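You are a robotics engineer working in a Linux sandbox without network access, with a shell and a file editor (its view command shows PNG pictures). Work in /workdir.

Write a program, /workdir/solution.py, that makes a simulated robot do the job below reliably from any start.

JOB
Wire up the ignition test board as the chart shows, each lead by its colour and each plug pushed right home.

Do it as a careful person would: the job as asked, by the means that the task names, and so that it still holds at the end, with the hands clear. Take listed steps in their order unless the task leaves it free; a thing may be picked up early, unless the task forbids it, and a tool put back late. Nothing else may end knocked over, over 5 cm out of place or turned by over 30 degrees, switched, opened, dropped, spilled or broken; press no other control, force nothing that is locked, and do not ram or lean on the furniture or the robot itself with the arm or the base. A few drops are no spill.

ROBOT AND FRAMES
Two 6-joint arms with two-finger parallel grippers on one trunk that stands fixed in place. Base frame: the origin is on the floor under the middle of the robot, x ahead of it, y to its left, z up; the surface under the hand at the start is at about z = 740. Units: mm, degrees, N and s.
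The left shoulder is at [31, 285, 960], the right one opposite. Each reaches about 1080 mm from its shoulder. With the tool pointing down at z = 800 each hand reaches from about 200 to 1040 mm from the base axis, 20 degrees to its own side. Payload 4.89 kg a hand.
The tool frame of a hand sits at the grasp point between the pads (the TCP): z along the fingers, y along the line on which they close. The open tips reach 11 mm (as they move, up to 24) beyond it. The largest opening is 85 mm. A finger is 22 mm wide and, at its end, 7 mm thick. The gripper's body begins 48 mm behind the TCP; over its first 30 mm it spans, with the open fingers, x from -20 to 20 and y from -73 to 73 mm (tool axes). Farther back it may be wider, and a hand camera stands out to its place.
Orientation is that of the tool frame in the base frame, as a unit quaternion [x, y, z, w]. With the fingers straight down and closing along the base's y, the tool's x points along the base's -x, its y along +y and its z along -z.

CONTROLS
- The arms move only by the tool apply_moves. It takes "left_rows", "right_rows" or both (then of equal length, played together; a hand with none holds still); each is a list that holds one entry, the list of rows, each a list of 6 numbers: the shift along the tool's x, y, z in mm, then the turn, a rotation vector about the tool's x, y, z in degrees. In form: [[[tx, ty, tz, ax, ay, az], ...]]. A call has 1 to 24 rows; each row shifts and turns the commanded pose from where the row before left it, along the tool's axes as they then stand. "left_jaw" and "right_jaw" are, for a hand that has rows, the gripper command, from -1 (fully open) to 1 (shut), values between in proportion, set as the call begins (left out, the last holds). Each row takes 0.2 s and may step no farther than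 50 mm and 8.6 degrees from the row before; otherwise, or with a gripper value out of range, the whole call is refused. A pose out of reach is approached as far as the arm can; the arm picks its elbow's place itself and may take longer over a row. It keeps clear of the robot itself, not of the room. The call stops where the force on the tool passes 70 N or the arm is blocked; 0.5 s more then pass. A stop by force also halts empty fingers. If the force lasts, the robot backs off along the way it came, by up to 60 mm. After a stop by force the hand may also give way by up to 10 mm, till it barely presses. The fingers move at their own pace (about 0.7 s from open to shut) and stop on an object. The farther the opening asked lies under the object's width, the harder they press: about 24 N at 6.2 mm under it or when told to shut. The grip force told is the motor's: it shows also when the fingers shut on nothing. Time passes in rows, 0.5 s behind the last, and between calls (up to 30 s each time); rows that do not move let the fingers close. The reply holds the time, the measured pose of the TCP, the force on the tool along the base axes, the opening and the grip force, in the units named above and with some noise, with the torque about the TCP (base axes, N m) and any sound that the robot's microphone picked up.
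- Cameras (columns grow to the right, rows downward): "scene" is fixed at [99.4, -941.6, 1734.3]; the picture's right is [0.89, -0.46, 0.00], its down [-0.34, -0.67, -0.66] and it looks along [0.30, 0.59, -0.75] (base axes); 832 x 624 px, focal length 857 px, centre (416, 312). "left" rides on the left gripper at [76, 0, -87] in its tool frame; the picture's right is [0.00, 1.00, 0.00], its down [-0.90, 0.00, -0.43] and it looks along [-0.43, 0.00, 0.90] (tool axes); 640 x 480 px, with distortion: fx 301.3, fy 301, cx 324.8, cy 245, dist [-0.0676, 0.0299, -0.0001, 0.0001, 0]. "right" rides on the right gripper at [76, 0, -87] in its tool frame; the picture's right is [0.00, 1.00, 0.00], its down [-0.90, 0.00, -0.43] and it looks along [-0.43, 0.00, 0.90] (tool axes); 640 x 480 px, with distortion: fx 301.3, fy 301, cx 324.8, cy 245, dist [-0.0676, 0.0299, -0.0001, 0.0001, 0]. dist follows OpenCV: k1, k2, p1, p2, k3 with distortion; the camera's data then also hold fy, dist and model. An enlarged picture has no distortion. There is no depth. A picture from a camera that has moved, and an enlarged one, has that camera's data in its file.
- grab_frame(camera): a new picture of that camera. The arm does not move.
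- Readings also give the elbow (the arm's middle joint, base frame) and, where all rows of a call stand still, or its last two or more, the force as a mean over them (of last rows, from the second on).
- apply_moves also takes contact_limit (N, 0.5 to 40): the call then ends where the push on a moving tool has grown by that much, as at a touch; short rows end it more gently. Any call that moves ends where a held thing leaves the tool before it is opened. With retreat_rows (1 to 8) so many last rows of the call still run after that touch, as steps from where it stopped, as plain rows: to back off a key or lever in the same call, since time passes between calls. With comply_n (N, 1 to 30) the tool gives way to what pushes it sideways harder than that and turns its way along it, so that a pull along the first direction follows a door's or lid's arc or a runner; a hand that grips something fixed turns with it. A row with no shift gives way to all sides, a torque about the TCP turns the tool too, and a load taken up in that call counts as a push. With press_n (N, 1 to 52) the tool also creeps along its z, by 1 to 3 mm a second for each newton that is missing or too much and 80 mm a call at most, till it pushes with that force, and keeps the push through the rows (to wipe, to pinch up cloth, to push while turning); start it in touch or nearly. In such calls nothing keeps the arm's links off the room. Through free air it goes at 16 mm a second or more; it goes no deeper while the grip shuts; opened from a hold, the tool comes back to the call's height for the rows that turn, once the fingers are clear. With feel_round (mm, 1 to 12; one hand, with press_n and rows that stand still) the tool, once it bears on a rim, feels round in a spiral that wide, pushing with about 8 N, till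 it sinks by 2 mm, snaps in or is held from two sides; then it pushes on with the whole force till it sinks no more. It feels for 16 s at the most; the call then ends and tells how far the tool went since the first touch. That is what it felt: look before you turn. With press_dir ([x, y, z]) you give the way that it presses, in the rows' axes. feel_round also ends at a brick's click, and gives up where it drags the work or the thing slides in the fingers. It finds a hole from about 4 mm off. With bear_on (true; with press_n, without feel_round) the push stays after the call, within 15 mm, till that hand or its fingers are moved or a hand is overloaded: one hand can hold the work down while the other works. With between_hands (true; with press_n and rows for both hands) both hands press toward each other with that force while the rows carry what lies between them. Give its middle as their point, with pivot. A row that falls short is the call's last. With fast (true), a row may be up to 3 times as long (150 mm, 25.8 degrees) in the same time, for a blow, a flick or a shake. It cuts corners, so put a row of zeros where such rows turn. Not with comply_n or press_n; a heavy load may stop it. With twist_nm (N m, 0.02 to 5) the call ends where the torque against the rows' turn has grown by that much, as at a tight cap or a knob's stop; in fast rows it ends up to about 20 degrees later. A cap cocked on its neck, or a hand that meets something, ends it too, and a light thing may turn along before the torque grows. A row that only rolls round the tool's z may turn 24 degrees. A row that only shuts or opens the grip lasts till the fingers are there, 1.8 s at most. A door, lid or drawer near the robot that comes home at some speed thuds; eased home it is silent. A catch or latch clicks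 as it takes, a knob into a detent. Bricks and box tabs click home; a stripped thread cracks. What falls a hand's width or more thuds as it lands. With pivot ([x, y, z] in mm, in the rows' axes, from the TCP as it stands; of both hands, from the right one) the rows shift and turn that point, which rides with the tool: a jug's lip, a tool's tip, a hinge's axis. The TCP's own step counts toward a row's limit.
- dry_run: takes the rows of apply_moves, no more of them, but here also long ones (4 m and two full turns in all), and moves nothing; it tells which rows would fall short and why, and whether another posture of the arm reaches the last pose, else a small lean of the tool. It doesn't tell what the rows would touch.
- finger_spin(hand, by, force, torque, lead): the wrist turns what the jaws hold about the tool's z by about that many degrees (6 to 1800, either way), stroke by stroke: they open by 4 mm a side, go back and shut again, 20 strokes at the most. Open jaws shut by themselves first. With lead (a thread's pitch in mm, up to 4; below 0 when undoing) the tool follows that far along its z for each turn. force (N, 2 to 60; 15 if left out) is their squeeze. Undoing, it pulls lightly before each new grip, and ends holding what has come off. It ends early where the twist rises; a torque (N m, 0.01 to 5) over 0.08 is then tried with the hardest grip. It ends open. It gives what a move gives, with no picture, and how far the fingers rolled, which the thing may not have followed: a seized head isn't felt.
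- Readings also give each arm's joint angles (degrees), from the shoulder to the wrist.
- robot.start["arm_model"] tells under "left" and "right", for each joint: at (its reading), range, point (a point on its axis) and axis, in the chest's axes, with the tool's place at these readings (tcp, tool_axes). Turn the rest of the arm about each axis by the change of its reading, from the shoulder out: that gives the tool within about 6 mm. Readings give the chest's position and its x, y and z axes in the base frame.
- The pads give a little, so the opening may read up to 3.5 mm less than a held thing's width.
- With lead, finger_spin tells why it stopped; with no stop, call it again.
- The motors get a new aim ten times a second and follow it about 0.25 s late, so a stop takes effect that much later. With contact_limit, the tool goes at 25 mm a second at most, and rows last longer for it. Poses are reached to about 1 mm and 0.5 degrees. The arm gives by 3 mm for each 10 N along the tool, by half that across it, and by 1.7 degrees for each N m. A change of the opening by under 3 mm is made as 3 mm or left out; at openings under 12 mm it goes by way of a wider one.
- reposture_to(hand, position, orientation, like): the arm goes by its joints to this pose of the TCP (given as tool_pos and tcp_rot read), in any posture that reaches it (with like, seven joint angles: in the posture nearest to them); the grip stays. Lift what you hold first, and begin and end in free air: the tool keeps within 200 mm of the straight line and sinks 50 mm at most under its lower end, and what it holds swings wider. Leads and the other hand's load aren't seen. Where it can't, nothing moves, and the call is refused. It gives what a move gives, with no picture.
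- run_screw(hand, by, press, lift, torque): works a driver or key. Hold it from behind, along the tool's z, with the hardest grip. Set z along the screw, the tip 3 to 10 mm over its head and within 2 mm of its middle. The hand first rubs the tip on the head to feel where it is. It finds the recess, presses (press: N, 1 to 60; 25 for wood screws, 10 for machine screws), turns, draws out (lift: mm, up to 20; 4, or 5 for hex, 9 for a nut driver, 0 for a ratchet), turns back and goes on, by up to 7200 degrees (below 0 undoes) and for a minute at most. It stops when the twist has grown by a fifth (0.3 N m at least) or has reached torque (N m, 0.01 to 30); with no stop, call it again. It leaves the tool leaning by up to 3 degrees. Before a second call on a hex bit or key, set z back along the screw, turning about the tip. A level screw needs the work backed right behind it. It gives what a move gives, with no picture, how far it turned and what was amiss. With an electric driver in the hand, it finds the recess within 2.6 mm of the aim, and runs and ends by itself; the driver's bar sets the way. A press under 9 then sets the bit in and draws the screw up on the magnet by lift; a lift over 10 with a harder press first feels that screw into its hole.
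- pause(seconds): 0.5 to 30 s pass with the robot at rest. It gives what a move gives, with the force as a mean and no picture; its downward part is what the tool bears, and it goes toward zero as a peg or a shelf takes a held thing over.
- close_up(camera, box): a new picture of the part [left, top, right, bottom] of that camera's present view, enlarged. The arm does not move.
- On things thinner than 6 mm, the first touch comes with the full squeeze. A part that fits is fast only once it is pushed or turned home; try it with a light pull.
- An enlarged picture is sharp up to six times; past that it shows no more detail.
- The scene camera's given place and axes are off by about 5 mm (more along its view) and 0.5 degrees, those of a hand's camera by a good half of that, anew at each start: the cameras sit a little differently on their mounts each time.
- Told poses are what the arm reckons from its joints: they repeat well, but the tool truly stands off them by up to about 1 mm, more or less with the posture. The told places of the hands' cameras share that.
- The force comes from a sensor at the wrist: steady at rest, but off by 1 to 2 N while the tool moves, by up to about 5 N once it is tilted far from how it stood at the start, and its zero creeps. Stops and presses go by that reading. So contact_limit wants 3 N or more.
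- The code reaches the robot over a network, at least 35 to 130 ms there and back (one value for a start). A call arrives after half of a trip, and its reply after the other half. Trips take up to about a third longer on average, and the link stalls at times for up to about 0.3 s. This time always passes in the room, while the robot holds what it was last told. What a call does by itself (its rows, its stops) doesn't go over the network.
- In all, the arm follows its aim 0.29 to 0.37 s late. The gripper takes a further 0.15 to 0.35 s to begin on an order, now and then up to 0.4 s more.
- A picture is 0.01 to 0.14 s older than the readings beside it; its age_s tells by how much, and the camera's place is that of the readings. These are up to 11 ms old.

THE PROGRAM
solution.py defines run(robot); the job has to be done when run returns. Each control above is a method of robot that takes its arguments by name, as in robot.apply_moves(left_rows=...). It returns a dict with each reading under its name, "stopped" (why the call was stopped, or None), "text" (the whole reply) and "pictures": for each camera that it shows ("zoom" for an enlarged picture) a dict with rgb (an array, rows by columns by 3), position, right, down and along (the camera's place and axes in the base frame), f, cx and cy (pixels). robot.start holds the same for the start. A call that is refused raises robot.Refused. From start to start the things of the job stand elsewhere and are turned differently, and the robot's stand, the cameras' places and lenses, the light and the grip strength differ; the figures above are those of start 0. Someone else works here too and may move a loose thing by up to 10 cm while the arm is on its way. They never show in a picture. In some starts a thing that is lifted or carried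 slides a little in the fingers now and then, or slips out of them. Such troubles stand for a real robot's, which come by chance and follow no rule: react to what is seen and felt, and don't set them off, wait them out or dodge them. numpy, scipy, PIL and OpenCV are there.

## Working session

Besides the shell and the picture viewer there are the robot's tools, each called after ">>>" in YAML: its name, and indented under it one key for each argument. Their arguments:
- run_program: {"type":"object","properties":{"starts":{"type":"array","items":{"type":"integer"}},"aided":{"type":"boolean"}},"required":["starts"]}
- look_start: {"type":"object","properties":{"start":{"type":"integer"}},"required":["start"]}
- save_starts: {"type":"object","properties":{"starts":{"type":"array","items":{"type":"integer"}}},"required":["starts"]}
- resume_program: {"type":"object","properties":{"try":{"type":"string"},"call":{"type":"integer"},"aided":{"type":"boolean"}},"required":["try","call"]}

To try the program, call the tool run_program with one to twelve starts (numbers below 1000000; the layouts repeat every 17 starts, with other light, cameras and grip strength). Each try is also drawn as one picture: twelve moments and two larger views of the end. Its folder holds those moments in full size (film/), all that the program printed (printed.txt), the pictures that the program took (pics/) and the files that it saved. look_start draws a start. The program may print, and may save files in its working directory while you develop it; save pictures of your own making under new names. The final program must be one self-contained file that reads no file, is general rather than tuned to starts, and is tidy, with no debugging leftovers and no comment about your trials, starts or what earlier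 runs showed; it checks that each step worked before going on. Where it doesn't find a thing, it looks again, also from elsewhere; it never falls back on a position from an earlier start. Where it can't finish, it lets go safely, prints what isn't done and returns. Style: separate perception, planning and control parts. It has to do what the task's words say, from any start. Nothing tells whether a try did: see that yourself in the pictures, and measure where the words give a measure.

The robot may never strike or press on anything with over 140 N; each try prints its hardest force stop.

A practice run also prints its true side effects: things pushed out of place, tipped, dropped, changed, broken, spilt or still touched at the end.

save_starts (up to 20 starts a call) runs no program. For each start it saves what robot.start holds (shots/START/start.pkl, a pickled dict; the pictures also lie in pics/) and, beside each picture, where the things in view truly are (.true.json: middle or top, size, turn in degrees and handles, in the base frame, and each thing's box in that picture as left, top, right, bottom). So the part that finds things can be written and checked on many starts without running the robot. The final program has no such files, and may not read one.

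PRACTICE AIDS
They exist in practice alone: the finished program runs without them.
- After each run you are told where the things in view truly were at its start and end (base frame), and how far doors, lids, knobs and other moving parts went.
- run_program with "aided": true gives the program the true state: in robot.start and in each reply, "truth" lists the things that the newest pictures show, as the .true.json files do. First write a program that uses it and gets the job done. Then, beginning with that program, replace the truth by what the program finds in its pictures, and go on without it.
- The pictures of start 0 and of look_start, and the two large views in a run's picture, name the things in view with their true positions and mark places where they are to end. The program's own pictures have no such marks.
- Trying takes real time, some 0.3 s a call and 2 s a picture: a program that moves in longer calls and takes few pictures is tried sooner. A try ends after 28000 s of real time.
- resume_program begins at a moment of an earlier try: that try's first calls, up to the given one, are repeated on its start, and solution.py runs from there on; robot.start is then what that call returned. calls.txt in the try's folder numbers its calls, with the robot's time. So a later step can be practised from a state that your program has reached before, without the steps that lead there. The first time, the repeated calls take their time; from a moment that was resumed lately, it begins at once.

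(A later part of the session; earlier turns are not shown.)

```bash
cd /workdir && ls && ls dev src && wc -l src/*.py && cat dev/build.sh && cat src/a_head.py src/b_view.py src/c_board.py
```

```text
dev
pics
runs
shots
solution.py
src
start0
dev:
_all.py
base0.py
build.sh
cam.py
ed.py
g.sh
lib.py
mkdata.py
s1.png
s2.png
sheet.py
survey.pkl
survey_main.txt
t_board.py
t_col.py
t_cross.py
t_gap.py
t_geo.py
t_map.py
t_map2.py
t_meet.py
t_plan.py
t_plan2.py
t_plug.py
t_self.py
tail.txt

src:
a_head.py
b_view.py
c_board.py
d_leads.py
e_motion.py
f_plans.py
g_control.py
h_job.py
   75 src/a_head.py
  141 src/b_view.py
  126 src/c_board.py
  265 src/d_leads.py
  265 src/e_motion.py
  267 src/f_plans.py
  176 src/g_control.py
  441 src/h_job.py
 1756 total
#!/bin/bash
cd /workdir
if [ "$1" = final ]; then cat src/*.py > solution.py; else cat src/*.py dev/tail.txt > solution.py; fi
python -c "exec(open('/workdir/solution.py').read())" && wc -l solution.py
"""Wire up the ignition test board as its chart shows.

Each plug is taken off the bench with a leaning hand, turned upright, lined up over its socket with
both hand cameras and pushed in until it snaps.  Units: mm, degrees, N.
"""
from collections import Counter
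from dataclasses import dataclass, replace
from functools import cache, cached_property
from itertools import chain, islice, product

import cv2
import numpy as np
from scipy import ndimage
from scipy.optimize import least_squares
from scipy.spatial.transform import Rotation

# ======================================================================================
# The job and its parts
# ======================================================================================

# The sockets as labelled, with their distance along the row from its left end.
SOCKETS = {
    "COIL IN": 0.0, "CDI COIL": 85.0, "CDI KEY": 125.0, "CDI PULSE": 165.0, "SWITCH OFF": 240.0,
    "STATOR PULSE": 330.0, "STATOR CHARGE": 370.0, "REGULATOR AC": 460.0, "REGULATOR DC": 500.0,
    "BATTERY PLUS": 605.0,
}
# The rows of the chart.
WIRING = {
    "yellow": ("CDI COIL", "COIL IN"),
    "black": ("CDI KEY", "SWITCH OFF"),
    "blue": ("STATOR PULSE", "CDI PULSE"),
    "green": ("STATOR CHARGE", "REGULATOR AC"),
    "red": ("REGULATOR DC", "BATTERY PLUS"),
}
BENCH_Z = 740.0
SOCKET_Z = BENCH_Z + 44.0
HOLE_R = 2.6

# A plug along its own axis, measured from the middle of the barrel towards the pin.
BARREL_R, BARREL_END, PIN_R, PIN_TIP, CONE_END = 6.0, 12.0, 2.0, 24.0, -22.0
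WIRE_R, WIRE_LENGTH = 1.6, 275.0
HOME_DEPTH = 11.0   # how far the pin's tip is under the socket's face when the plug is home

# The gripper in its tool frame.
PAD_TIP, PAD_HALF_WIDTH = 23.7, 11.0
HANDS = ("left", "right")
UP = np.array([0.0, 0.0, 1.0])


def other(hand):
    return "right" if hand == "left" else "left"


def unit(v):
    v = np.asarray(v, float)
    return v / np.maximum(np.linalg.norm(v, axis=-1, keepdims=True), 1e-9)


def heading(yaw):
    return np.array([np.cos(np.radians(yaw)), np.sin(np.radians(yaw)), 0.0])


def yaw_of(v):
    return float(np.degrees(np.arctan2(v[1], v[0])))


def wrap(angle):
    return (angle + 180.0) % 360.0 - 180.0


def ramp(x, low, high):
    """0 at low, 1 at high, straight between."""
    return np.clip((x - low) / (high - low), 0.0, 1.0)


# ======================================================================================
# Perception: pictures and cameras
# ======================================================================================

@dataclass
class Mount:
    """What is learnt about one hand camera: its error in its own axes, and its white."""
    shift: np.ndarray
    turn: np.ndarray
    white: np.ndarray


def colour_classes(rgb):
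    """Soft masks of the leads' colours and of brass in a white-balanced picture."""
    rgb = cv2.GaussianBlur(rgb.astype(np.float32), (0, 0), 0.7)
    logs = np.log(rgb + 8)
    red, blue = logs[..., 0] - logs[..., 1], logs[..., 2] - logs[..., 1]
    grey = rgb.mean(2)
    light = np.log((grey + 8) / (np.percentile(grey[::4, ::4], 60) + 8))
    golden = ramp(red, -0.15, -0.02) * ramp(red, 0.45, 0.32)
    return {
        "yellow": ramp(-blue, 0.42, 0.8) * golden,
        "brass": ramp(-blue, 0.24, 0.5) * golden,
        "red": ramp(red, 0.33, 0.7) * ramp(blue, -0.42, -0.27),
        "green": ramp(-red, 0.0, 0.38) * ramp(-blue, -0.05, 0.12),
        "blue": ramp(blue - red, 0.1, 0.6) * ramp(blue, 0.1, 0.28),
        "black": (ramp(blue - red - 0.22 * np.maximum(light, -0.8), -0.19, 0.02) * ramp(light, 0.35, 0.05)
                  * ramp(np.hypot(red, blue - 0.03), 0.36, 0.22)),
    }


class View:
    """One picture with its camera model."""

    def __init__(self, picture, hand, mount):
        self.hand, self.mount = hand, mount
        self.rgb = np.asarray(picture["rgb"], np.float32)
        self.size = np.array(self.rgb.shape[1::-1])
        self.focal = np.array([picture["f"], picture.get("fy", picture["f"])], float)
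        self.centre = np.array([picture["cx"], picture["cy"]], float)
        self.k1, self.k2 = np.asarray(picture.get("dist", (0.0, 0.0)), float)[:2]
        self.told_position = np.array(picture["position"], float)
        axes = np.column_stack([picture[k] for k in ("right", "down", "along")])
        self.told_axes = Rotation.from_matrix(axes).as_matrix()
        self.use_mount(mount.shift, mount.turn)
        self.hidden = np.zeros(self.rgb.shape[:2], np.uint8)
        self.maps = {}

    def use_mount(self, shift, turn):
        self.position = self.told_position + self.told_axes @ shift
        self.axes = self.told_axes @ Rotation.from_rotvec(turn, degrees=True).as_matrix()

    def project(self, points):
        q = (np.asarray(points, float) - self.position) @ self.axes
        n = q[..., :2] / np.maximum(q[..., 2:], 1e-3)
        r2 = np.minimum((n * n).sum(-1, keepdims=True), 4.0)
        return n * (1 + self.k1 * r2 + self.k2 * r2 * r2) * self.focal + self.centre

    def rays(self, pixels):
        bent = (np.asarray(pixels, float) - self.centre) / self.focal
        n = bent
        for _ in range(8):
            r2 = (n * n).sum(-1, keepdims=True)
            n = bent / (1 + self.k1 * r2 + self.k2 * r2 * r2)
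        return unit(np.concatenate([n, np.ones_like(n[..., :1])], -1) @ self.axes.T)

    def on_level(self, pixels, z):
        rays = self.rays(pixels)
        return self.position + rays * (z - self.position[2]) / np.minimum(rays[..., 2:], -1e-3)

    def shows(self, pixels, margin=1.0):
        return np.all((pixels >= margin) & (pixels <= self.size - 1 - margin), axis=-1)

    def pixels_per_mm(self, point):
        return self.focal[0] / max((point - self.position) @ self.axes[:, 2], 1.0)

    def offset_to(self, point, pixel):
        """The shift of the camera that would make the point appear at that pixel."""
        ray, sight = self.rays(pixel), point - self.position
        return sight - (sight @ ray) * ray

    def hide(self, balls):
        """Disregard what the picture shows where these balls (x, y, z, radius) are."""
        for ball in balls:
            if (ball[:3] - self.position) @ self.axes[:, 2] > 1.5 * ball[3]:
                middle = tuple(int(round(x)) for x in self.project(ball[:3]))
                cv2.circle(self.hidden, middle, int(ball[3] * self.pixels_per_mm(ball[:3])), 1, -1)
        self.maps = {}

    def likeness(self, colour, blur, place):
        """For each pixel, how much it looks like that lead, and how much like a brass pin (0 to 1).

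        The blur is in mm at the distance of the place."""
        level = max(round(4 * np.log2(blur * self.pixels_per_mm(place))), -4)
        if not self.maps:
            self.maps["sharp"] = colour_classes(self.rgb / self.mount.white)
        if (colour, level) not in self.maps:
            sharp = self.maps["sharp"]
            pair = np.dstack([sharp[colour], sharp["brass"]]).astype(np.float32)
            pair = cv2.GaussianBlur(pair, (0, 0), 2 ** (min(level, 20) / 4))
            pair[self.hidden > 0] = np.nan
            self.maps[colour, level] = pair
        return self.maps[colour, level]

    def patches(self, colour, size):
        """How much each pixel stands out as the middle of a patch or line of that colour and width."""
        if (colour, "patches", size) not in self.maps:
            place = self.on_level(self.size * [0.5, 0.35], BENCH_Z)
            inner, outer = (self.likeness(colour, share * size, place)[..., 0] for share in (0.25, 0.9))
            self.maps[colour, "patches", size] = inner - outer
        return self.maps[colour, "patches", size]

    def sample(self, image, points):
        """The image's values at points in the room, NaN outside the picture."""
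        pixels = self.project(points).astype(np.float32)
        flat = pixels.reshape(-1, 2)
        padded = np.resize(flat, (-(-len(flat) // 1024), 1024, 2))
        values = cv2.remap(image, padded, None, cv2.INTER_LINEAR,
                           borderMode=cv2.BORDER_CONSTANT, borderValue=(np.nan,) * 4)
        return values.reshape((-1,) + image.shape[2:])[:len(flat)].reshape(pixels.shape[:-1] + image.shape[2:])


def level_grid(centre, half_x, half_y, step):
    """Points of a level rectangle round a centre; rows run along x, columns along y."""
    xs, ys = np.arange(-half_x, half_x + step / 2, step), np.arange(-half_y, half_y + step / 2, step)
    gx, gy = np.meshgrid(xs, ys, indexing="ij")
    return np.stack([gx, gy, np.zeros_like(gx)], -1) + centre


def peaks(score, floor, window):
    """Index pairs of the local maxima above a floor, the highest first."""
    found = np.argwhere((score >= ndimage.maximum_filter(score, window)) & (score > floor))
    return found[np.argsort(-score[tuple(found.T)])]


def known_mean(values, least=1):
    """The mean over the first axis of what isn't NaN, as if at least so many were known."""
    values = np.array(values)
    return np.nan_to_num(values).sum(0) / np.maximum(np.isfinite(values).sum(0), least)


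# ======================================================================================
# Perception: the board
# ======================================================================================

@dataclass
class Board:
    """The row of sockets: where the first one is, and the yaw of the way from front to back."""
    origin: np.ndarray
    yaw: float

    @cached_property
    def axes(self):
        """Columns: along the row, from front to back, up."""
        return np.column_stack([heading(self.yaw - 90), heading(self.yaw), UP])

    def place(self, along, back, z):
        return np.r_[(self.origin + self.axes @ [along, back, 0])[:2], z]

    def socket(self, name):
        return self.place(SOCKETS[name], 0, self.origin[2])

    def local(self, points):
        return (points - self.origin) @ self.axes


def spot_holes(view):
    """Places at socket height that look like a small dark hole in a bright face."""
    grid = level_grid(np.r_[view.position[:2], SOCKET_Z], 380, 450, 1.0)
    grey = np.nan_to_num(view.sample(view.rgb.mean(2), grid))
    smooth = cv2.GaussianBlur(grey, (0, 0), 1.0)
    round_about = [np.roll(smooth, (round(r * np.cos(a)), round(r * np.sin(a))), (0, 1))
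                   for r in (6, 8.5) for a in np.arange(12) * np.pi / 6]
    darkest = np.min(round_about, 0)
    score = (darkest - smooth) / (darkest + 15) * (darkest > 0.9 * np.median(grey[grey > 0]))
    return np.array([grid[i, j] for i, j in peaks(score, 0.15, 7)[:40]]).reshape(-1, 3)


def match_board(spots):
    """The board whose sockets best match the spots, or None."""
    offsets = np.array(list(SOCKETS.values()))
    gaps = offsets[None] - offsets[:, None]
    best, best_score = None, 5.0
    for a in spots:
        for b in spots:
            length = np.linalg.norm(b - a)
            if length < 70 or b[1] >= a[1]:
                continue
            along = (b - a) / length
            for first in np.nonzero(np.abs(gaps - length) < 4 + 0.03 * length)[0]:
                origin = a - offsets[first] * along
                misses = np.linalg.norm(origin + offsets[:, None, None] * along - spots, axis=2).min(1)
                score = np.exp(-(misses / 9) ** 2).sum()
                if score > best_score:
                    best, best_score = Board(origin, yaw_of(along) + 90), score
    return best


def find_hole(view, guess, reach):
    """The pixel of the hole's middle, if a clean hole shows within reach of the guess."""
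    step = 0.25
    grid = level_grid(guess, reach + 8, reach + 8, step)
    grey = view.sample(view.rgb.mean(2), grid)
    if np.isnan(grey).mean() > 0.3:
        return None
    grey = np.nan_to_num(grey)
    blur = max(0.6, 0.8 / view.pixels_per_mm(guess))
    smooth = cv2.GaussianBlur(grey, (0, 0), blur / step)
    ring = HOLE_R + 1.6 + 1.5 * blur
    round_about = np.array([np.roll(smooth, (round(ring / step * np.cos(a)), round(ring / step * np.sin(a))), (0, 1))
                            for a in np.arange(16) * np.pi / 8])
    inside = cv2.GaussianBlur(grey, (0, 0), 1.4 / step)
    score = (round_about.min(0) - inside) / (round_about.max(0) + 15)
    score[np.linalg.norm(grid - guess, axis=2) > reach] = 0
    index = np.unravel_index(np.argmax(score), score.shape)
    if score[index] < 0.1:
        return None
    middle = grid[index]
    for _ in range(3):
        offset = (grid - middle)[..., :2]
        radius = np.linalg.norm(offset, axis=2)
        rim = (radius > ring - 0.6) & (radius < ring + 0.6)
        terms = np.dstack([offset, np.ones_like(radius)])
        face = terms @ np.linalg.lstsq(terms[rim], grey[rim], rcond=None)[0]
        weight = ramp(1 - grey / np.maximum(face, 1), 0.08, 0.3) * (radius < ring - 0.3)
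        if weight.sum() * step ** 2 < 6:
            return None
        middle = (grid * weight[..., None]).sum((0, 1)) / weight.sum()
    return view.project(middle)


def calibrate(views, board, mounts, reach):
    """Fit the board's place and the hand cameras' mounts to the holes in the views.

    Returns the board and the number of holes that agree with the fit for each hand."""
    seen = [(view, name, pixel) for view in views for name in SOCKETS
            for pixel in [find_hole(view, board.socket(name), reach)] if pixel is not None]

    def unpack(x):
        for view in views:
            own = x[4:10] if view.hand == "left" else x[10:16]
            view.use_mount(own[:3], own[3:])
        return Board(x[:3].copy(), x[3])

    def misses(x):
        fitted = unpack(x)
        return np.array([(view.project(fitted.socket(name)) - pixel) / view.pixels_per_mm(fitted.socket(name))
                         for view, name, pixel in seen]).reshape(-1, 2)

    spread = np.tile([4.0, 4.0, 8.0, 0.6, 0.6, 0.6], 2)
    start = np.concatenate([board.origin, [board.yaw]] + [np.r_[mounts[h].shift, mounts[h].turn] for h in HANDS])
    x = least_squares(lambda x: np.r_[misses(x).ravel() / 0.5, x[4:] / spread, (x[2] - SOCKET_Z) / 0.5],
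                      start, loss="soft_l1").x
    good = np.linalg.norm(misses(x), axis=1) < 1.5
    board = unpack(x)
    counts = {}
    for hand, own in zip(HANDS, (x[4:10], x[10:16])):
        mounts[hand].shift, mounts[hand].turn = own[:3], own[3:]
        faces = [view.sample(view.rgb, board.socket(name) + 8 * board.axes[:, 0] * [[1], [-1]])
                 for (view, name, _), ok in zip(seen, good) if ok and view.hand == hand]
        counts[hand] = len(faces)
        if faces:
            faces = np.concatenate(faces)
            mounts[hand].white = np.nanmedian(faces / faces[:, 1:2], axis=0)
    return board, counts
```

```bash
cd /workdir && cat src/d_leads.py
```

```text
# ======================================================================================
# Perception: plugs and wires
# ======================================================================================

PLUG_SEEN = 0.24   # the least score of a real plug
HELD_SEEN = 0.15   # and of one that the fingers half hide
WIRE_STEP = 5.0


@dataclass(frozen=True)
class Plug:
    """The middle of a plug's barrel and the way its pin points."""
    colour: str
    centre: np.ndarray
    axis: np.ndarray
    score: float = 1.0

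    def point(self, along):
        return self.centre + along * self.axis

    @property
    def tilt(self):
        """How far the pin points under the level."""
        return float(np.degrees(np.arcsin(np.clip(-self.axis[2], -1, 1))))

    def into_frame(self, origin, axes):
        return replace(self, centre=(self.centre - origin) @ axes, axis=self.axis @ axes)

    def out_of_frame(self, origin, axes):
        return replace(self, centre=origin + axes @ self.centre, axis=axes @ self.axis)


@dataclass(frozen=True)
class End:
    """A loose end of a lead: its plug, points of the wire from there on, and whether another lead lies on it."""
    plug: Plug
    wire: np.ndarray
    covered: bool = False

    @property
    def balls(self):
        plug = [np.r_[self.plug.point(along), radius] for along, radius in
                ((-17, 3.5), (-8, BARREL_R), (0, BARREL_R), (8, BARREL_R), (16, PIN_R), (22, PIN_R))]
        return np.vstack([plug, np.column_stack([self.wire, np.full(len(self.wire), WIRE_R)])])


def seated_plug(colour, socket, proud=0.0):
    return Plug(colour, socket + (PIN_TIP - HOME_DEPTH + proud) * UP, -UP)


# A plug's outline.  Each row: place along the axis, place across it, the radius of the rim it lies on
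# (0 on a side), the outward direction along and across, the class (0 lead, 1 brass) and a weight.
OUTLINE = np.array([(along, side * across, rim, out_along, side * out_across, kind, weight) for side in (-1, 1)
                    for along, across, rim, out_along, out_across, kind, weight in
                    [(t, BARREL_R, 0, 0, 1, 0, 1.0) for t in (-10, -6, -2, 2, 6, 10)]
                    + [(BARREL_END, w, BARREL_R, 1, 0, 0, 1.2) for w in (3.4, 4.6)]
                    + [(-BARREL_END, 5.0, BARREL_R, -1, 0, 0, 0.7), (-16, 3.4, 0, 0, 1, 0, 0.6), (-20, 2.6, 0, 0, 1, 0, 0.6)]
                    + [(t, PIN_R, 0, 0, 1, 1, 1.2) for t in (15.5, 18, 20, 22)]
                    + [(PIN_TIP, 0.5, 0, 1, 0, 1, 0.8)]])
# Points on the axis.  Each row: place along it, the class, and the weight for or against that class.
SPINE = np.array([(-8, 0, 1), (0, 0, 1), (8, 0, 1), (-17, 0, 1), (-25, 0, 0.7), (18, 1, 1), (21.5, 1, 1),
                  (21, 0, -1), (28, 0, -1), (31, 0, -1)], float)


def plug_scores(views, colour, centres, axes, width, pin_shows=True):
    """How well each plug pose fits the views, about 0.5 at best; width is the edge's softness in mm."""
    outline, spine = (rows if pin_shows else rows[rows[:, 0] <= BARREL_END] for rows in (OUTLINE, SPINE))
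    along, across, rim, out_along, out_across, kind, weight = outline.T
    brass_is_lead = (colour == "yellow") & (spine[:, 0] == 21)
    signed = np.r_[weight, spine[:, 2] * (1 - 0.7 * brass_is_lead) * 0.4 * width]
    total, weights = np.zeros(len(centres)), np.zeros(len(centres))
    for view in views:
        if not view.shows(view.project(centres[0]), -60):
            continue
        likeness = view.likeness(colour, 0.6 * width, centres[0])
        sight = unit(centres - view.position)
        side = unit(np.cross(axes, sight))
        away, onward = np.cross(side, axes), np.cross(sight, side)
        bulge = -np.sign((sight * axes).sum(1))[:, None] * out_along * np.sqrt(np.maximum(rim ** 2 - across ** 2, 0))
        edge = (centres[:, None] + along[:, None] * axes[:, None] + across[:, None] * side[:, None]
                + bulge[..., None] * away[:, None])
        outward = width * (out_along[:, None] * onward[:, None] + out_across[:, None] * side[:, None])
        contrast = view.sample(likeness, edge - outward) - view.sample(likeness, edge + outward)
        middle = view.sample(likeness, centres[:, None] + spine[:, :1] * axes[:, None])
        values = np.hstack([contrast[:, np.arange(len(kind)), kind.astype(int)],
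                            middle[:, np.arange(len(spine)), spine[:, 1].astype(int)]])
        total += np.nan_to_num(values) @ signed
        weights += np.isfinite(values) @ np.abs(signed)
    return total / np.maximum(weights, 0.7 * weight.sum())


def best_plug(views, colour, centres, axes, width, prior):
    """The best of all pairings of a centre with an axis."""
    centres, axes = np.repeat(centres, len(axes), 0), np.tile(axes, (len(centres), 1))
    merit = plug_scores(views, colour, centres, axes, width) - prior(centres, axes)
    best = np.argmax(merit)
    return Plug(colour, centres[best], axes[best], float(merit[best]))


def refine_plug(views, plug, stages, prior):
    """Search round a plug pose; each stage gives the edge width, and the spread in place and direction."""
    rng = np.random.default_rng(0)
    mean = np.r_[plug.centre, plug.axis]
    for width, reach, swing in stages:
        spread = np.diag([reach ** 2] * 3 + [np.radians(swing) ** 2] * 3)
        for _ in range(6):
            trials = rng.multivariate_normal(mean, spread, 200)
            trials[0] = mean
            centres, axes = trials[:, :3], unit(trials[:, 3:])
            merit = plug_scores(views, plug.colour, centres, axes, width) - prior(centres, axes)
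            best = np.hstack([centres, axes])[np.argsort(-merit)[:20]]
            spread = (best - mean).T @ (best - mean) / len(best) + 1e-8 * np.eye(6)
            mean = best.mean(0)
    centre, axis = mean[:3], unit(mean[3:])
    return Plug(plug.colour, centre, axis, float(plug_scores(views, plug.colour, centre[None], axis[None], 1.2)[0]))


def lowest_point(centres, axes):
    rim = centres[..., 2] - BARREL_END * np.abs(axes[..., 2]) - BARREL_R * np.sqrt(1 - np.minimum(axes[..., 2] ** 2, 1))
    return np.minimum(rim, centres[..., 2] + (PIN_TIP - 1.5) * axes[..., 2] - 1.5)


def resting_prior(centres, axes):
    """A loose plug is never under the bench top, and mostly lies flat on it."""
    above = lowest_point(centres, axes) - BENCH_Z
    return 0.03 * np.maximum(-above, 0) + 0.04 * np.tanh(np.maximum(above, 0) / 8) + 0.03 * np.tanh(np.abs(axes[:, 2]) / 0.4)


def barrel_spots(views, colour, room):
    """Places where the views agree on a patch of the colour as big as a barrel, the clearest first."""
    heights = BENCH_Z + np.arange(BARREL_R, 110, 2.0)
    spots = []
    for view in views:
        for pixel in peaks(np.nan_to_num(view.patches(colour, 2 * BARREL_R)), 0.18, 13)[:25, ::-1]:
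            places = view.on_level(np.tile(pixel, (len(heights), 1)), heights[:, None])
            clarity = known_mean([v.sample(v.patches(colour, 2 * BARREL_R), places) for v in views], min(len(views), 1.5))
            clarity = (clarity - 0.03 * np.tanh((heights - heights[0]) / 8)) * room.may_hold_loose_plug(places)
            spots.append((clarity.max(), places[np.argmax(clarity)]))
    kept = []
    for clarity, place in sorted(spots, key=lambda spot: room.doubt(colour, spot[1]) - spot[0]):
        if clarity > 0.12 and all(np.linalg.norm(place - k) > 14 for k in kept):
            kept.append(place)
    return kept[:7]


def find_plugs(views, colour, room):
    """The loose plugs of a colour in the views, the surest first."""
    def surest_first(plug):
        return room.doubt(colour, plug.centre) - plug.score

    directions = np.array([np.cos(tilt) * heading(yaw) - np.sin(tilt) * UP
                           for tilt in np.radians([0, 25, 55]) for yaw in range(0, 360, 15)])
    seeds = [best_plug(views, colour, level_grid(spot, 3, 3, 3).reshape(-1, 3), directions, 2.4,
                       lambda centres, axes: 0.5 * resting_prior(centres, axes))
             for spot in barrel_spots(views, colour, room)]
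    fits = [refine_plug(views, replace(seed, axis=seed.axis * [way, way, 1]), [(2.0, 2.5, 9), (1.2, 1.2, 5)], resting_prior)
            for seed in sorted(seeds, key=surest_first)[:4] if seed.score > 0.17 for way in (1, -1)]
    plugs = []
    for plug in sorted(fits, key=surest_first):
        if (plug.score > PLUG_SEEN and room.may_hold_loose_plug(plug.centre[None])[0]
                and all(np.linalg.norm(plug.centre - p.centre) > 20 for p in plugs)):
            plugs.append(plug)
    return plugs


def track_plug(view, plug, reach, swing):
    """Where a close view from above shows a loose plug that may have slid or swung a little."""
    def prior(centres, axes):
        return (0.01 * np.abs(centres[:, 2] - plug.centre[2]) + 0.3 * np.abs(axes[:, 2] - plug.axis[2])
                + 0.002 * np.linalg.norm(centres - plug.centre, axis=1))

    axes = Rotation.from_euler("z", np.linspace(-swing, swing, 11), degrees=True).apply(plug.axis)
    rough = best_plug([view], plug.colour, level_grid(plug.centre, reach, reach, 2).reshape(-1, 3), axes, 2.0, prior)
    return refine_plug([view], rough, [(1.4, 1.2, 5), (0.7, 0.5, 2)], prior)


def fit_held_plug(views, plug, closing, reach, swing):
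    """Where the views show a plug that may have slid or turned between pads that close along closing."""
    def prior(centres, axes):
        shift = centres - plug.centre
        return (0.008 * (shift @ closing) ** 2 + 10 * (axes @ closing) ** 2
                + 0.003 * np.linalg.norm(shift, axis=1) + 0.05 * np.linalg.norm(axes - plug.axis, axis=1))

    plane = np.array([plug.axis, np.cross(closing, plug.axis), closing])
    centres = plug.centre + level_grid(np.zeros(3), reach, reach, 1.0).reshape(-1, 3) @ plane
    axes = Rotation.from_rotvec(np.outer(np.arange(-swing, swing + 1, 4), closing), degrees=True).apply(plug.axis)
    rough = best_plug(views, plug.colour, centres, axes, 1.4, prior)
    return refine_plug(views, rough, [(1.0, 0.8, 3), (0.5, 0.4, 1.5)], prior)


def standing_height(views, colour, socket):
    """How far a plug stands proud of its socket, or None if none of that colour is seen in it."""
    heights = np.arange(-2, HOME_DEPTH + 1, 0.25)
    offsets = level_grid(np.zeros(3), 1.5, 1.5, 0.75).reshape(-1, 3)
    centres = (seated_plug(colour, socket).centre + heights[:, None, None] * UP + offsets).reshape(-1, 3)
    scores = plug_scores(views, colour, centres, np.tile(-UP, (len(centres), 1)), 0.8, pin_shows=False)
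    scores = (scores.reshape(len(heights), -1) - 0.03 * (offsets ** 2).sum(1)).max(1)
    return float(heights[np.argmax(scores)]) if scores.max() > PLUG_SEEN else None


def trace_wire(views, plug, length):
    """Points of the wire from a plug onwards, as far as the views bear it out (a beam search)."""
    ring = np.arange(10) * np.pi / 5
    bends = np.vstack([[0, 0]] + [size * np.column_stack([np.cos(ring), np.sin(ring)]) for size in (0.1, 0.26)])
    starts = level_grid(plug.point(CONE_END), 1, 1, 1).reshape(-1, 1, 3)
    paths, ways, gains = starts, np.tile(-plug.axis, (len(starts), 1)), np.zeros((len(starts), 1))
    merit = np.zeros(len(starts))
    for _ in range(int(length / WIRE_STEP)):
        side = unit(np.cross(ways, [0.02, 0.01, 1]))
        turned = unit(ways[:, None] + bends[:, :1] * side[:, None] + bends[:, 1:] * np.cross(side, ways)[:, None])
        points = paths[:, -1:] + WIRE_STEP * turned
        points[..., 2] = np.maximum(points[..., 2], BENCH_Z + WIRE_R)
        turned = unit(points - paths[:, -1:])
        gain = known_mean([np.minimum(v.sample(v.patches(plug.colour, 2 * WIRE_R), points), 0.3) for v in views],
                          min(len(views), 1.5))
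        total = (merit[:, None] + gain - 0.9 * ((turned - ways[:, None]) ** 2).sum(2)
                 - 0.015 * np.tanh((points[..., 2] - BENCH_Z - WIRE_R) / 5)).ravel()
        order = np.argsort(-total)[:1500]
        cells = np.round(np.hstack([points.reshape(-1, 3) / [1.2, 1.2, 2], turned.reshape(-1, 3) / 0.15])[order])
        keep = order[np.sort(np.unique(cells, axis=0, return_index=True)[1])[:200]]
        parent = keep // len(bends)
        paths = np.concatenate([paths[parent], points.reshape(-1, 1, 3)[keep]], 1)
        gains = np.hstack([gains[parent], gain.reshape(-1, 1)[keep]])
        ways, merit = turned.reshape(-1, 3)[keep], total[keep]
    return paths[0, :np.argmax(np.cumsum(gains[0] - 0.07)) + 1]


def find_lead(views, colour, room):
    """The lead's loose ends.  A doubtful plug counts only if a wire of its colour leaves it."""
    wanted = len(room.empty_sockets(colour))
    ends = []
    for plug in find_plugs(views, colour, room):
        if len(ends) < wanted:
            wire = trace_wire(views, plug, 150 if wanted == 2 else 200)
            if len(wire) * WIRE_STEP > 45 or plug.score > 1.6 * PLUG_SEEN:
                ends.append(End(plug, wire))
    return ends


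def is_covered(views, end, others):
    """Whether the wire of this end takes on another lead's colour where the two cross."""
    def shade(view, wire):
        values = view.sample(view.rgb, wire)
        values = values[np.isfinite(values[:, 0])]
        return np.median(values, axis=0) if len(values) > 3 else np.full(3, np.nan)

    if len(end.wire) < 4:
        return False
    points = np.linspace(end.wire[:-1], end.wire[1:], 5, endpoint=False, axis=1).reshape(-1, 3)
    leeway = np.outer([-1, -0.5, 0, 0.5, 1], [1, 1, 0])[:, None] * unit(np.cross(np.gradient(points, axis=0), UP))
    for cover in others:
        gaps = np.linalg.norm(points[:, None] - cover.balls[:, :3], axis=2) - cover.balls[:, 3]
        near = gaps.min(1) < 6
        changes = []
        for view in views if near.any() else []:
            own = shade(view, end.wire)
            towards = shade(view, cover.wire) - own
            change = (view.sample(view.rgb, (points + leeway)[:, near]) - own) @ towards / (towards @ towards + 1)
            if np.isfinite(change).all():
                changes.append(change.min(0).max())
        if changes and np.median(changes) > 0.6:
            return True
    return False
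```

```bash
cd /workdir && cat src/e_motion.py
```

```text
# ======================================================================================
# Planning: poses, arms and clearance
# ======================================================================================

WRIST = 242.0   # how far behind the TCP the wrist's last two axes meet
CAMERA_PLACE = np.array([76.0, 0.0, -87.0])
CAMERA_CLEAR_VIEW = unit([-0.21, 0.0, 0.98])   # the middle of what the fingers leave free
TRAVEL_Z = BENCH_Z + 230       # over the arches of the leads that are plugged in
LOW_TRAVEL_Z = BENCH_Z + 125   # over the leads that lie before the board


@dataclass(frozen=True)
class Pose:
    """A tool pose with a level closing line.

    At yaw 0 the camera is on the robot's side; a positive pitch swings the fingers forward."""
    position: np.ndarray
    yaw: float = 0.0
    pitch: float = 0.0

    @cached_property
    def axes(self):
        forward, sin, cos = heading(self.yaw), np.sin(np.radians(self.pitch)), np.cos(np.radians(self.pitch))
        return np.column_stack([-cos * forward - sin * UP, heading(self.yaw + 90), sin * forward - cos * UP])

    def moved(self, shift):
        return replace(self, position=self.position + shift)

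    def at_height(self, z):
        return replace(self, position=np.r_[self.position[:2], z])


def pose_with(tool_point, place, yaw, pitch):
    """The pose that puts a point given in the tool frame at a place in the room."""
    return Pose(place - Pose(place, yaw, pitch).axes @ tool_point, yaw, pitch)


def pose_looking_at(target, distance, yaw, pitch):
    return pose_with(CAMERA_PLACE + distance * CAMERA_CLEAR_VIEW, target, yaw, pitch)


def interpolate(start, waypoints, step, turn):
    """Evenly spaced poses from start through the waypoints."""
    poses = []
    for goal in waypoints:
        shift, yaw, pitch = goal.position - start.position, goal.yaw - start.yaw, goal.pitch - start.pitch
        count = int(np.ceil(max(np.linalg.norm(shift) / step, np.hypot(yaw, pitch) / turn, 1) - 1e-6))
        poses += [Pose(start.position + t * shift, start.yaw + t * yaw, start.pitch + t * pitch)
                  for t in np.arange(1, count + 1) / count]
        start = goal
    return poses


class ArmModel:
    """Forward and inverse kinematics from the robot's own description of an arm."""

    def __init__(self, model, chest):
        self.moving = [i for i, axis in enumerate(model["axis"]) if np.any(axis)]
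        self.rest = np.array(model["at"])[self.moving]
        self.limits = np.array(model["range"])[self.moving]
        self.points = np.array(model["point"])[self.moving] + chest
        self.joint_axes = unit(np.array(model["axis"])[self.moving])
        self.tcp, self.tool = np.array(model["tcp"]) + chest, np.array(model["tool_axes"]).T

    def forward(self, joints):
        """The TCP, the tool's axes, and a point and the direction of each joint's axis."""
        turns = Rotation.from_rotvec(self.joint_axes * (joints - self.rest)[:, None], degrees=True).as_matrix()
        rotation, shift, points, axes = np.eye(3), np.zeros(3), [], []
        for point, axis, turn in zip(self.points, self.joint_axes, turns):
            points.append(rotation @ point + shift)
            axes.append(rotation @ axis)
            rotation = rotation @ turn
            shift = points[-1] - rotation @ point
        return rotation @ self.tcp + shift, rotation @ self.tool, np.array(points), np.array(axes)

    def inverse(self, pose, joints):
        """Joint angles close to the given ones that reach the pose, or None."""
        start, goal_axes = joints, pose.axes
        for _ in range(8):
            tcp, tool, points, axes = self.forward(joints)
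            error = np.r_[(pose.position - tcp) / 300, 0.5 * np.cross(tool.T, goal_axes.T).sum(0)]
            if np.linalg.norm(error) < 5e-3:
                return joints if np.abs(joints - start).max() < 30 else None
            jacobian = np.vstack([np.cross(axes, tcp - points).T / 300, axes.T])
            joints = joints + np.degrees(np.linalg.solve(jacobian.T @ jacobian + 1e-4 * np.eye(6), jacobian.T @ error))
        return None

    def joints_for(self, pose):
        """The joint angles for an upright pose in the posture that the arm starts in."""
        joints = self.rest
        for step in interpolate(Pose(self.tcp), [pose], 30, 12):
            joints = self.inverse(step, joints)
        return joints

    def joint_slack(self, joints):
        """How many degrees the joints are from their ends, from a folded or straight elbow and a straight wrist."""
        return min((joints - self.limits[:, 0]).min() - 3, (self.limits[:, 1] - joints).min() - 3,
                   joints[2] - 20, 157 - joints[2], abs(joints[4]) - 12, 168 - abs(joints[4]))

    def balls(self, joints):
        """Balls (x, y, z, radius) that cover the shoulder, the upper arm, the forearm and the wrist."""
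        tcp, tool, points, axes = self.forward(joints)
        elbow = points[2] - axes[1] * ((points[2] - points[1]) @ axes[1])
        parts = ((points[1::-1], 75), (np.linspace(points[1], elbow, 9), 60), (np.linspace(points[2], points[3], 6), 60),
                 ([points[4], tcp - WRIST * tool[:, 2]], 61))
        return [np.column_stack([centres, np.full(len(centres), radius)]) for centres, radius in parts]


@cache
def finger_balls(opening):
    """Balls that cover the two fingers and their links, in the tool frame."""
    inner = opening / 2
    tip = PAD_TIP - 13 * (opening / 85) ** 2.2
    one = [(x, inner + 4, tip - 4, 4) for x in (-7, 0, 7)]
    one += [(x, inner + 7, tip - back, 7) for x in (-4.5, 4.5) for back in (12, 21, 30)]
    one += [(x, inner + out, tip - back, 9) for x in (-5, 5) for out, back in ((17, 35), (24, 40), (33, 49))]
    one += [(0, 0.5 * inner + 42, -44, 11), (0, 0.2 * inner + 54, -66, 12)]
    one += [(x, 0.5 * inner + 18, -38, 12) for x in (-8, 8)]
    one = np.array(one, float)
    return np.vstack([one, one * [1, -1, 1, 1]])


HAND_BALLS = np.array([(0, -22, -66, 24), (0, 22, -66, 24), (0, 0, -105, 40), (0, 0, -145, 44), (0, 0, -190, 46),
                       (45, 0, -112, 20), (80, 0, -100, 27)], float)


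def placed(balls, pose):
    return np.column_stack([balls[:, :3] @ pose.axes.T + pose.position, balls[:, 3]])


def hand_balls(pose, opening):
    return placed(np.vstack([HAND_BALLS, finger_balls(opening)]), pose)


# The board's plate, its socket blocks and its parts: from and to along the row, front to back, and top.
BOARD_BOXES = np.array([
    (-58, 678, -36, 104, -31), (-20, 20, -27, 13, 0), (65, 185, -27, 13, 0), (220, 260, -27, 13, 0),
    (310, 390, -27, 13, 0), (440, 520, -27, 13, 0), (585, 625, -27, 13, 0),
    (-36, 36, 18, 80, 0), (80, 170, 13, 74, -4), (222, 258, 18, 56, 8), (310, 390, 13, 92, -6),
    (450, 510, 13, 72, -2), (558, 652, 15, 72, 30)], float)
BENCH_FRONT = -290.0
CHART_FOOT, CHART_LEAN = 100.0, np.radians(25)   # nothing is moved behind this slope


class Room:
    """What the arms must keep clear of."""

    def __init__(self, arm_bases):
        self.arm_bases = arm_bases
        self.board = None
        self.plugged = {}    # socket name: colour
        self.phantoms = []   # what looked like a plug from afar, but not from close by

    def empty_sockets(self, colour):
        return [name for name in WIRING[colour] if name not in self.plugged]

    def doubt(self, colour, place):
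        """How much less a plug's score counts at this place."""
        return 0.3 * sum(p.colour == colour and np.linalg.norm((p.centre - place)[:2]) < 15 for p in self.phantoms)

    def may_hold_loose_plug(self, points):
        """Whether each point is on or before the board, outside its parts and no plugged socket."""
        u, v, _ = self.board.local(points).T
        free = self.clearance(np.column_stack([points, np.zeros(len(points))])) > 1
        return free & (u > -270) & (u < 870) & (v > BENCH_FRONT + 14) & (points[:, 2] < BENCH_Z + 110)

    def clearance(self, balls):
        """The gap from each ball to the board, its plugs and the chart."""
        if self.board is None:
            return balls[:, 2] - balls[:, 3] - (BENCH_Z + 150)
        u, v, z = self.board.local(balls[:, :3]).T
        boxes = np.vstack([BOARD_BOXES] + [(SOCKETS[s] - 6, SOCKETS[s] + 6, -6, 6, 45) for s in self.plugged]).T[..., None]
        outside = np.array([np.maximum(boxes[0] - u, u - boxes[1]), np.maximum(boxes[2] - v, v - boxes[3]), z - boxes[4]])
        to_boxes = np.linalg.norm(np.maximum(outside, 0), axis=0) + np.minimum(outside.max(0), 0)
        to_chart = (CHART_FOOT - v) * np.cos(CHART_LEAN) + (balls[:, 2] - BENCH_Z) * np.sin(CHART_LEAN)
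        return np.minimum(to_boxes.min(0), to_chart) - balls[:, 3]

    def elbow_room(self, pose):
        """A quick guess at how much nearer to an arm's base the wrist could be."""
        wrist = pose.position - WRIST * pose.axes[:, 2]
        return np.linalg.norm((self.arm_bases - wrist)[:, :2], axis=1).min() - 298

    def hand_gap(self, pose, opening):
        """The hand's least gap to the board, the chart and (but for the fingers) the bench."""
        hand, fingers = placed(HAND_BALLS, pose), placed(finger_balls(opening), pose)
        gaps = self.clearance(np.vstack([hand + [0, 0, 0, 5], fingers]))
        return min(gaps.min(), (hand[:, 2] - hand[:, 3]).min() - BENCH_Z - 5)


def gap_between(balls, others):
    if not len(others):
        return np.inf
    return (np.linalg.norm(balls[:, None, :3] - others[:, :3], axis=2) - balls[:, 3:] - others[:, 3]).min()


@dataclass(frozen=True)
class ArmState:
    hand: str
    pose: Pose
    joints: np.ndarray
    opening: float


class Router:
    """Finds ways for one arm that keep it clear of the room, of itself and of the other arm."""

    def __init__(self, models, room):
        self.models, self.room = models, room

    def body(self, state):
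        return np.vstack(self.models[state.hand].balls(state.joints) + [hand_balls(state.pose, state.opening)])

    def slacks(self, state, obstacle):
        """The room to spare in each respect; none should be negative."""
        model, hand = self.models[state.hand], hand_balls(state.pose, state.opening)
        shoulder, upper_arm, forearm, wrist = model.balls(state.joints)
        lower_arm = np.vstack([forearm, wrist])
        return np.array([
            model.joint_slack(state.joints),
            self.room.hand_gap(state.pose, state.opening),
            min(self.room.clearance(lower_arm).min(), (lower_arm[:, 2] - lower_arm[:, 3]).min() - BENCH_Z) - 8,
            gap_between(np.vstack([shoulder, upper_arm, lower_arm, hand]), obstacle) - 22,
            gap_between(hand, shoulder[:1]) - 70,
            gap_between(wrist, upper_arm) - 25,
            np.hypot(wrist[:, 0], wrist[:, 1]).min() - 190])

    def follow(self, state, waypoints, obstacle=()):
        """The arm's state at the end of the waypoints, or None if the way isn't open.

        An arm that is already too near to something may go on if it gets no nearer."""
        least = np.minimum(self.slacks(state, obstacle) - 0.5, 0)
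        for pose in interpolate(state.pose, waypoints, 30, 12):
            state = replace(state, pose=pose, joints=self.models[state.hand].inverse(pose, state.joints))
            if state.joints is None or np.any(self.slacks(state, obstacle) < least):
                return None
        return state

    def ways_up(self, pose):
        """Poses by which a hand may rise from a pose, or come down to it, without sweeping through leads."""
        yield pose.at_height(max(pose.position[2], TRAVEL_Z))
        if self.room.board and pose.position[2] < TRAVEL_Z and self.room.board.local(pose.position)[1] < -90:
            yield pose.at_height(max(pose.position[2], LOW_TRAVEL_Z))

    def route(self, state, goal, obstacle=()):
        """Waypoints to the goal that pass over the leads, and the state there; or None."""
        for up in self.ways_up(state.pose):
            risen = self.follow(state, [up], obstacle)
            for down in self.ways_up(goal) if risen else ():
                for across in crossings(up, down):
                    reached = self.follow(risen, across + [down, goal], obstacle)
                    if reached:
                        return [up] + across + [down, goal], reached
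        return None


def crossings(start, goal):
    """Lists of waypoints between two raised poses: straight, higher, or farther from the shoulders."""
    low = [pose for pose in (start, goal) if pose.position[2] < TRAVEL_Z]
    if len(low) != 1:
        yield []
    (x, y, _), yaw = (start.position + goal.position) / 2, (start.yaw + goal.yaw) / 2
    for pose in low:
        yield [Pose(np.array([max(pose.position[0], 340), 0.5 * pose.position[1], TRAVEL_Z]), pose.yaw, 0.5 * pose.pitch)]
    yield [Pose(np.array([max(x, 450), y, TRAVEL_Z + 30]), yaw, 0)]
    yield [Pose(np.r_[max(p.position[0], 450), p.position[1], TRAVEL_Z + 50], p.yaw, 0) for p in (start, goal)]
```

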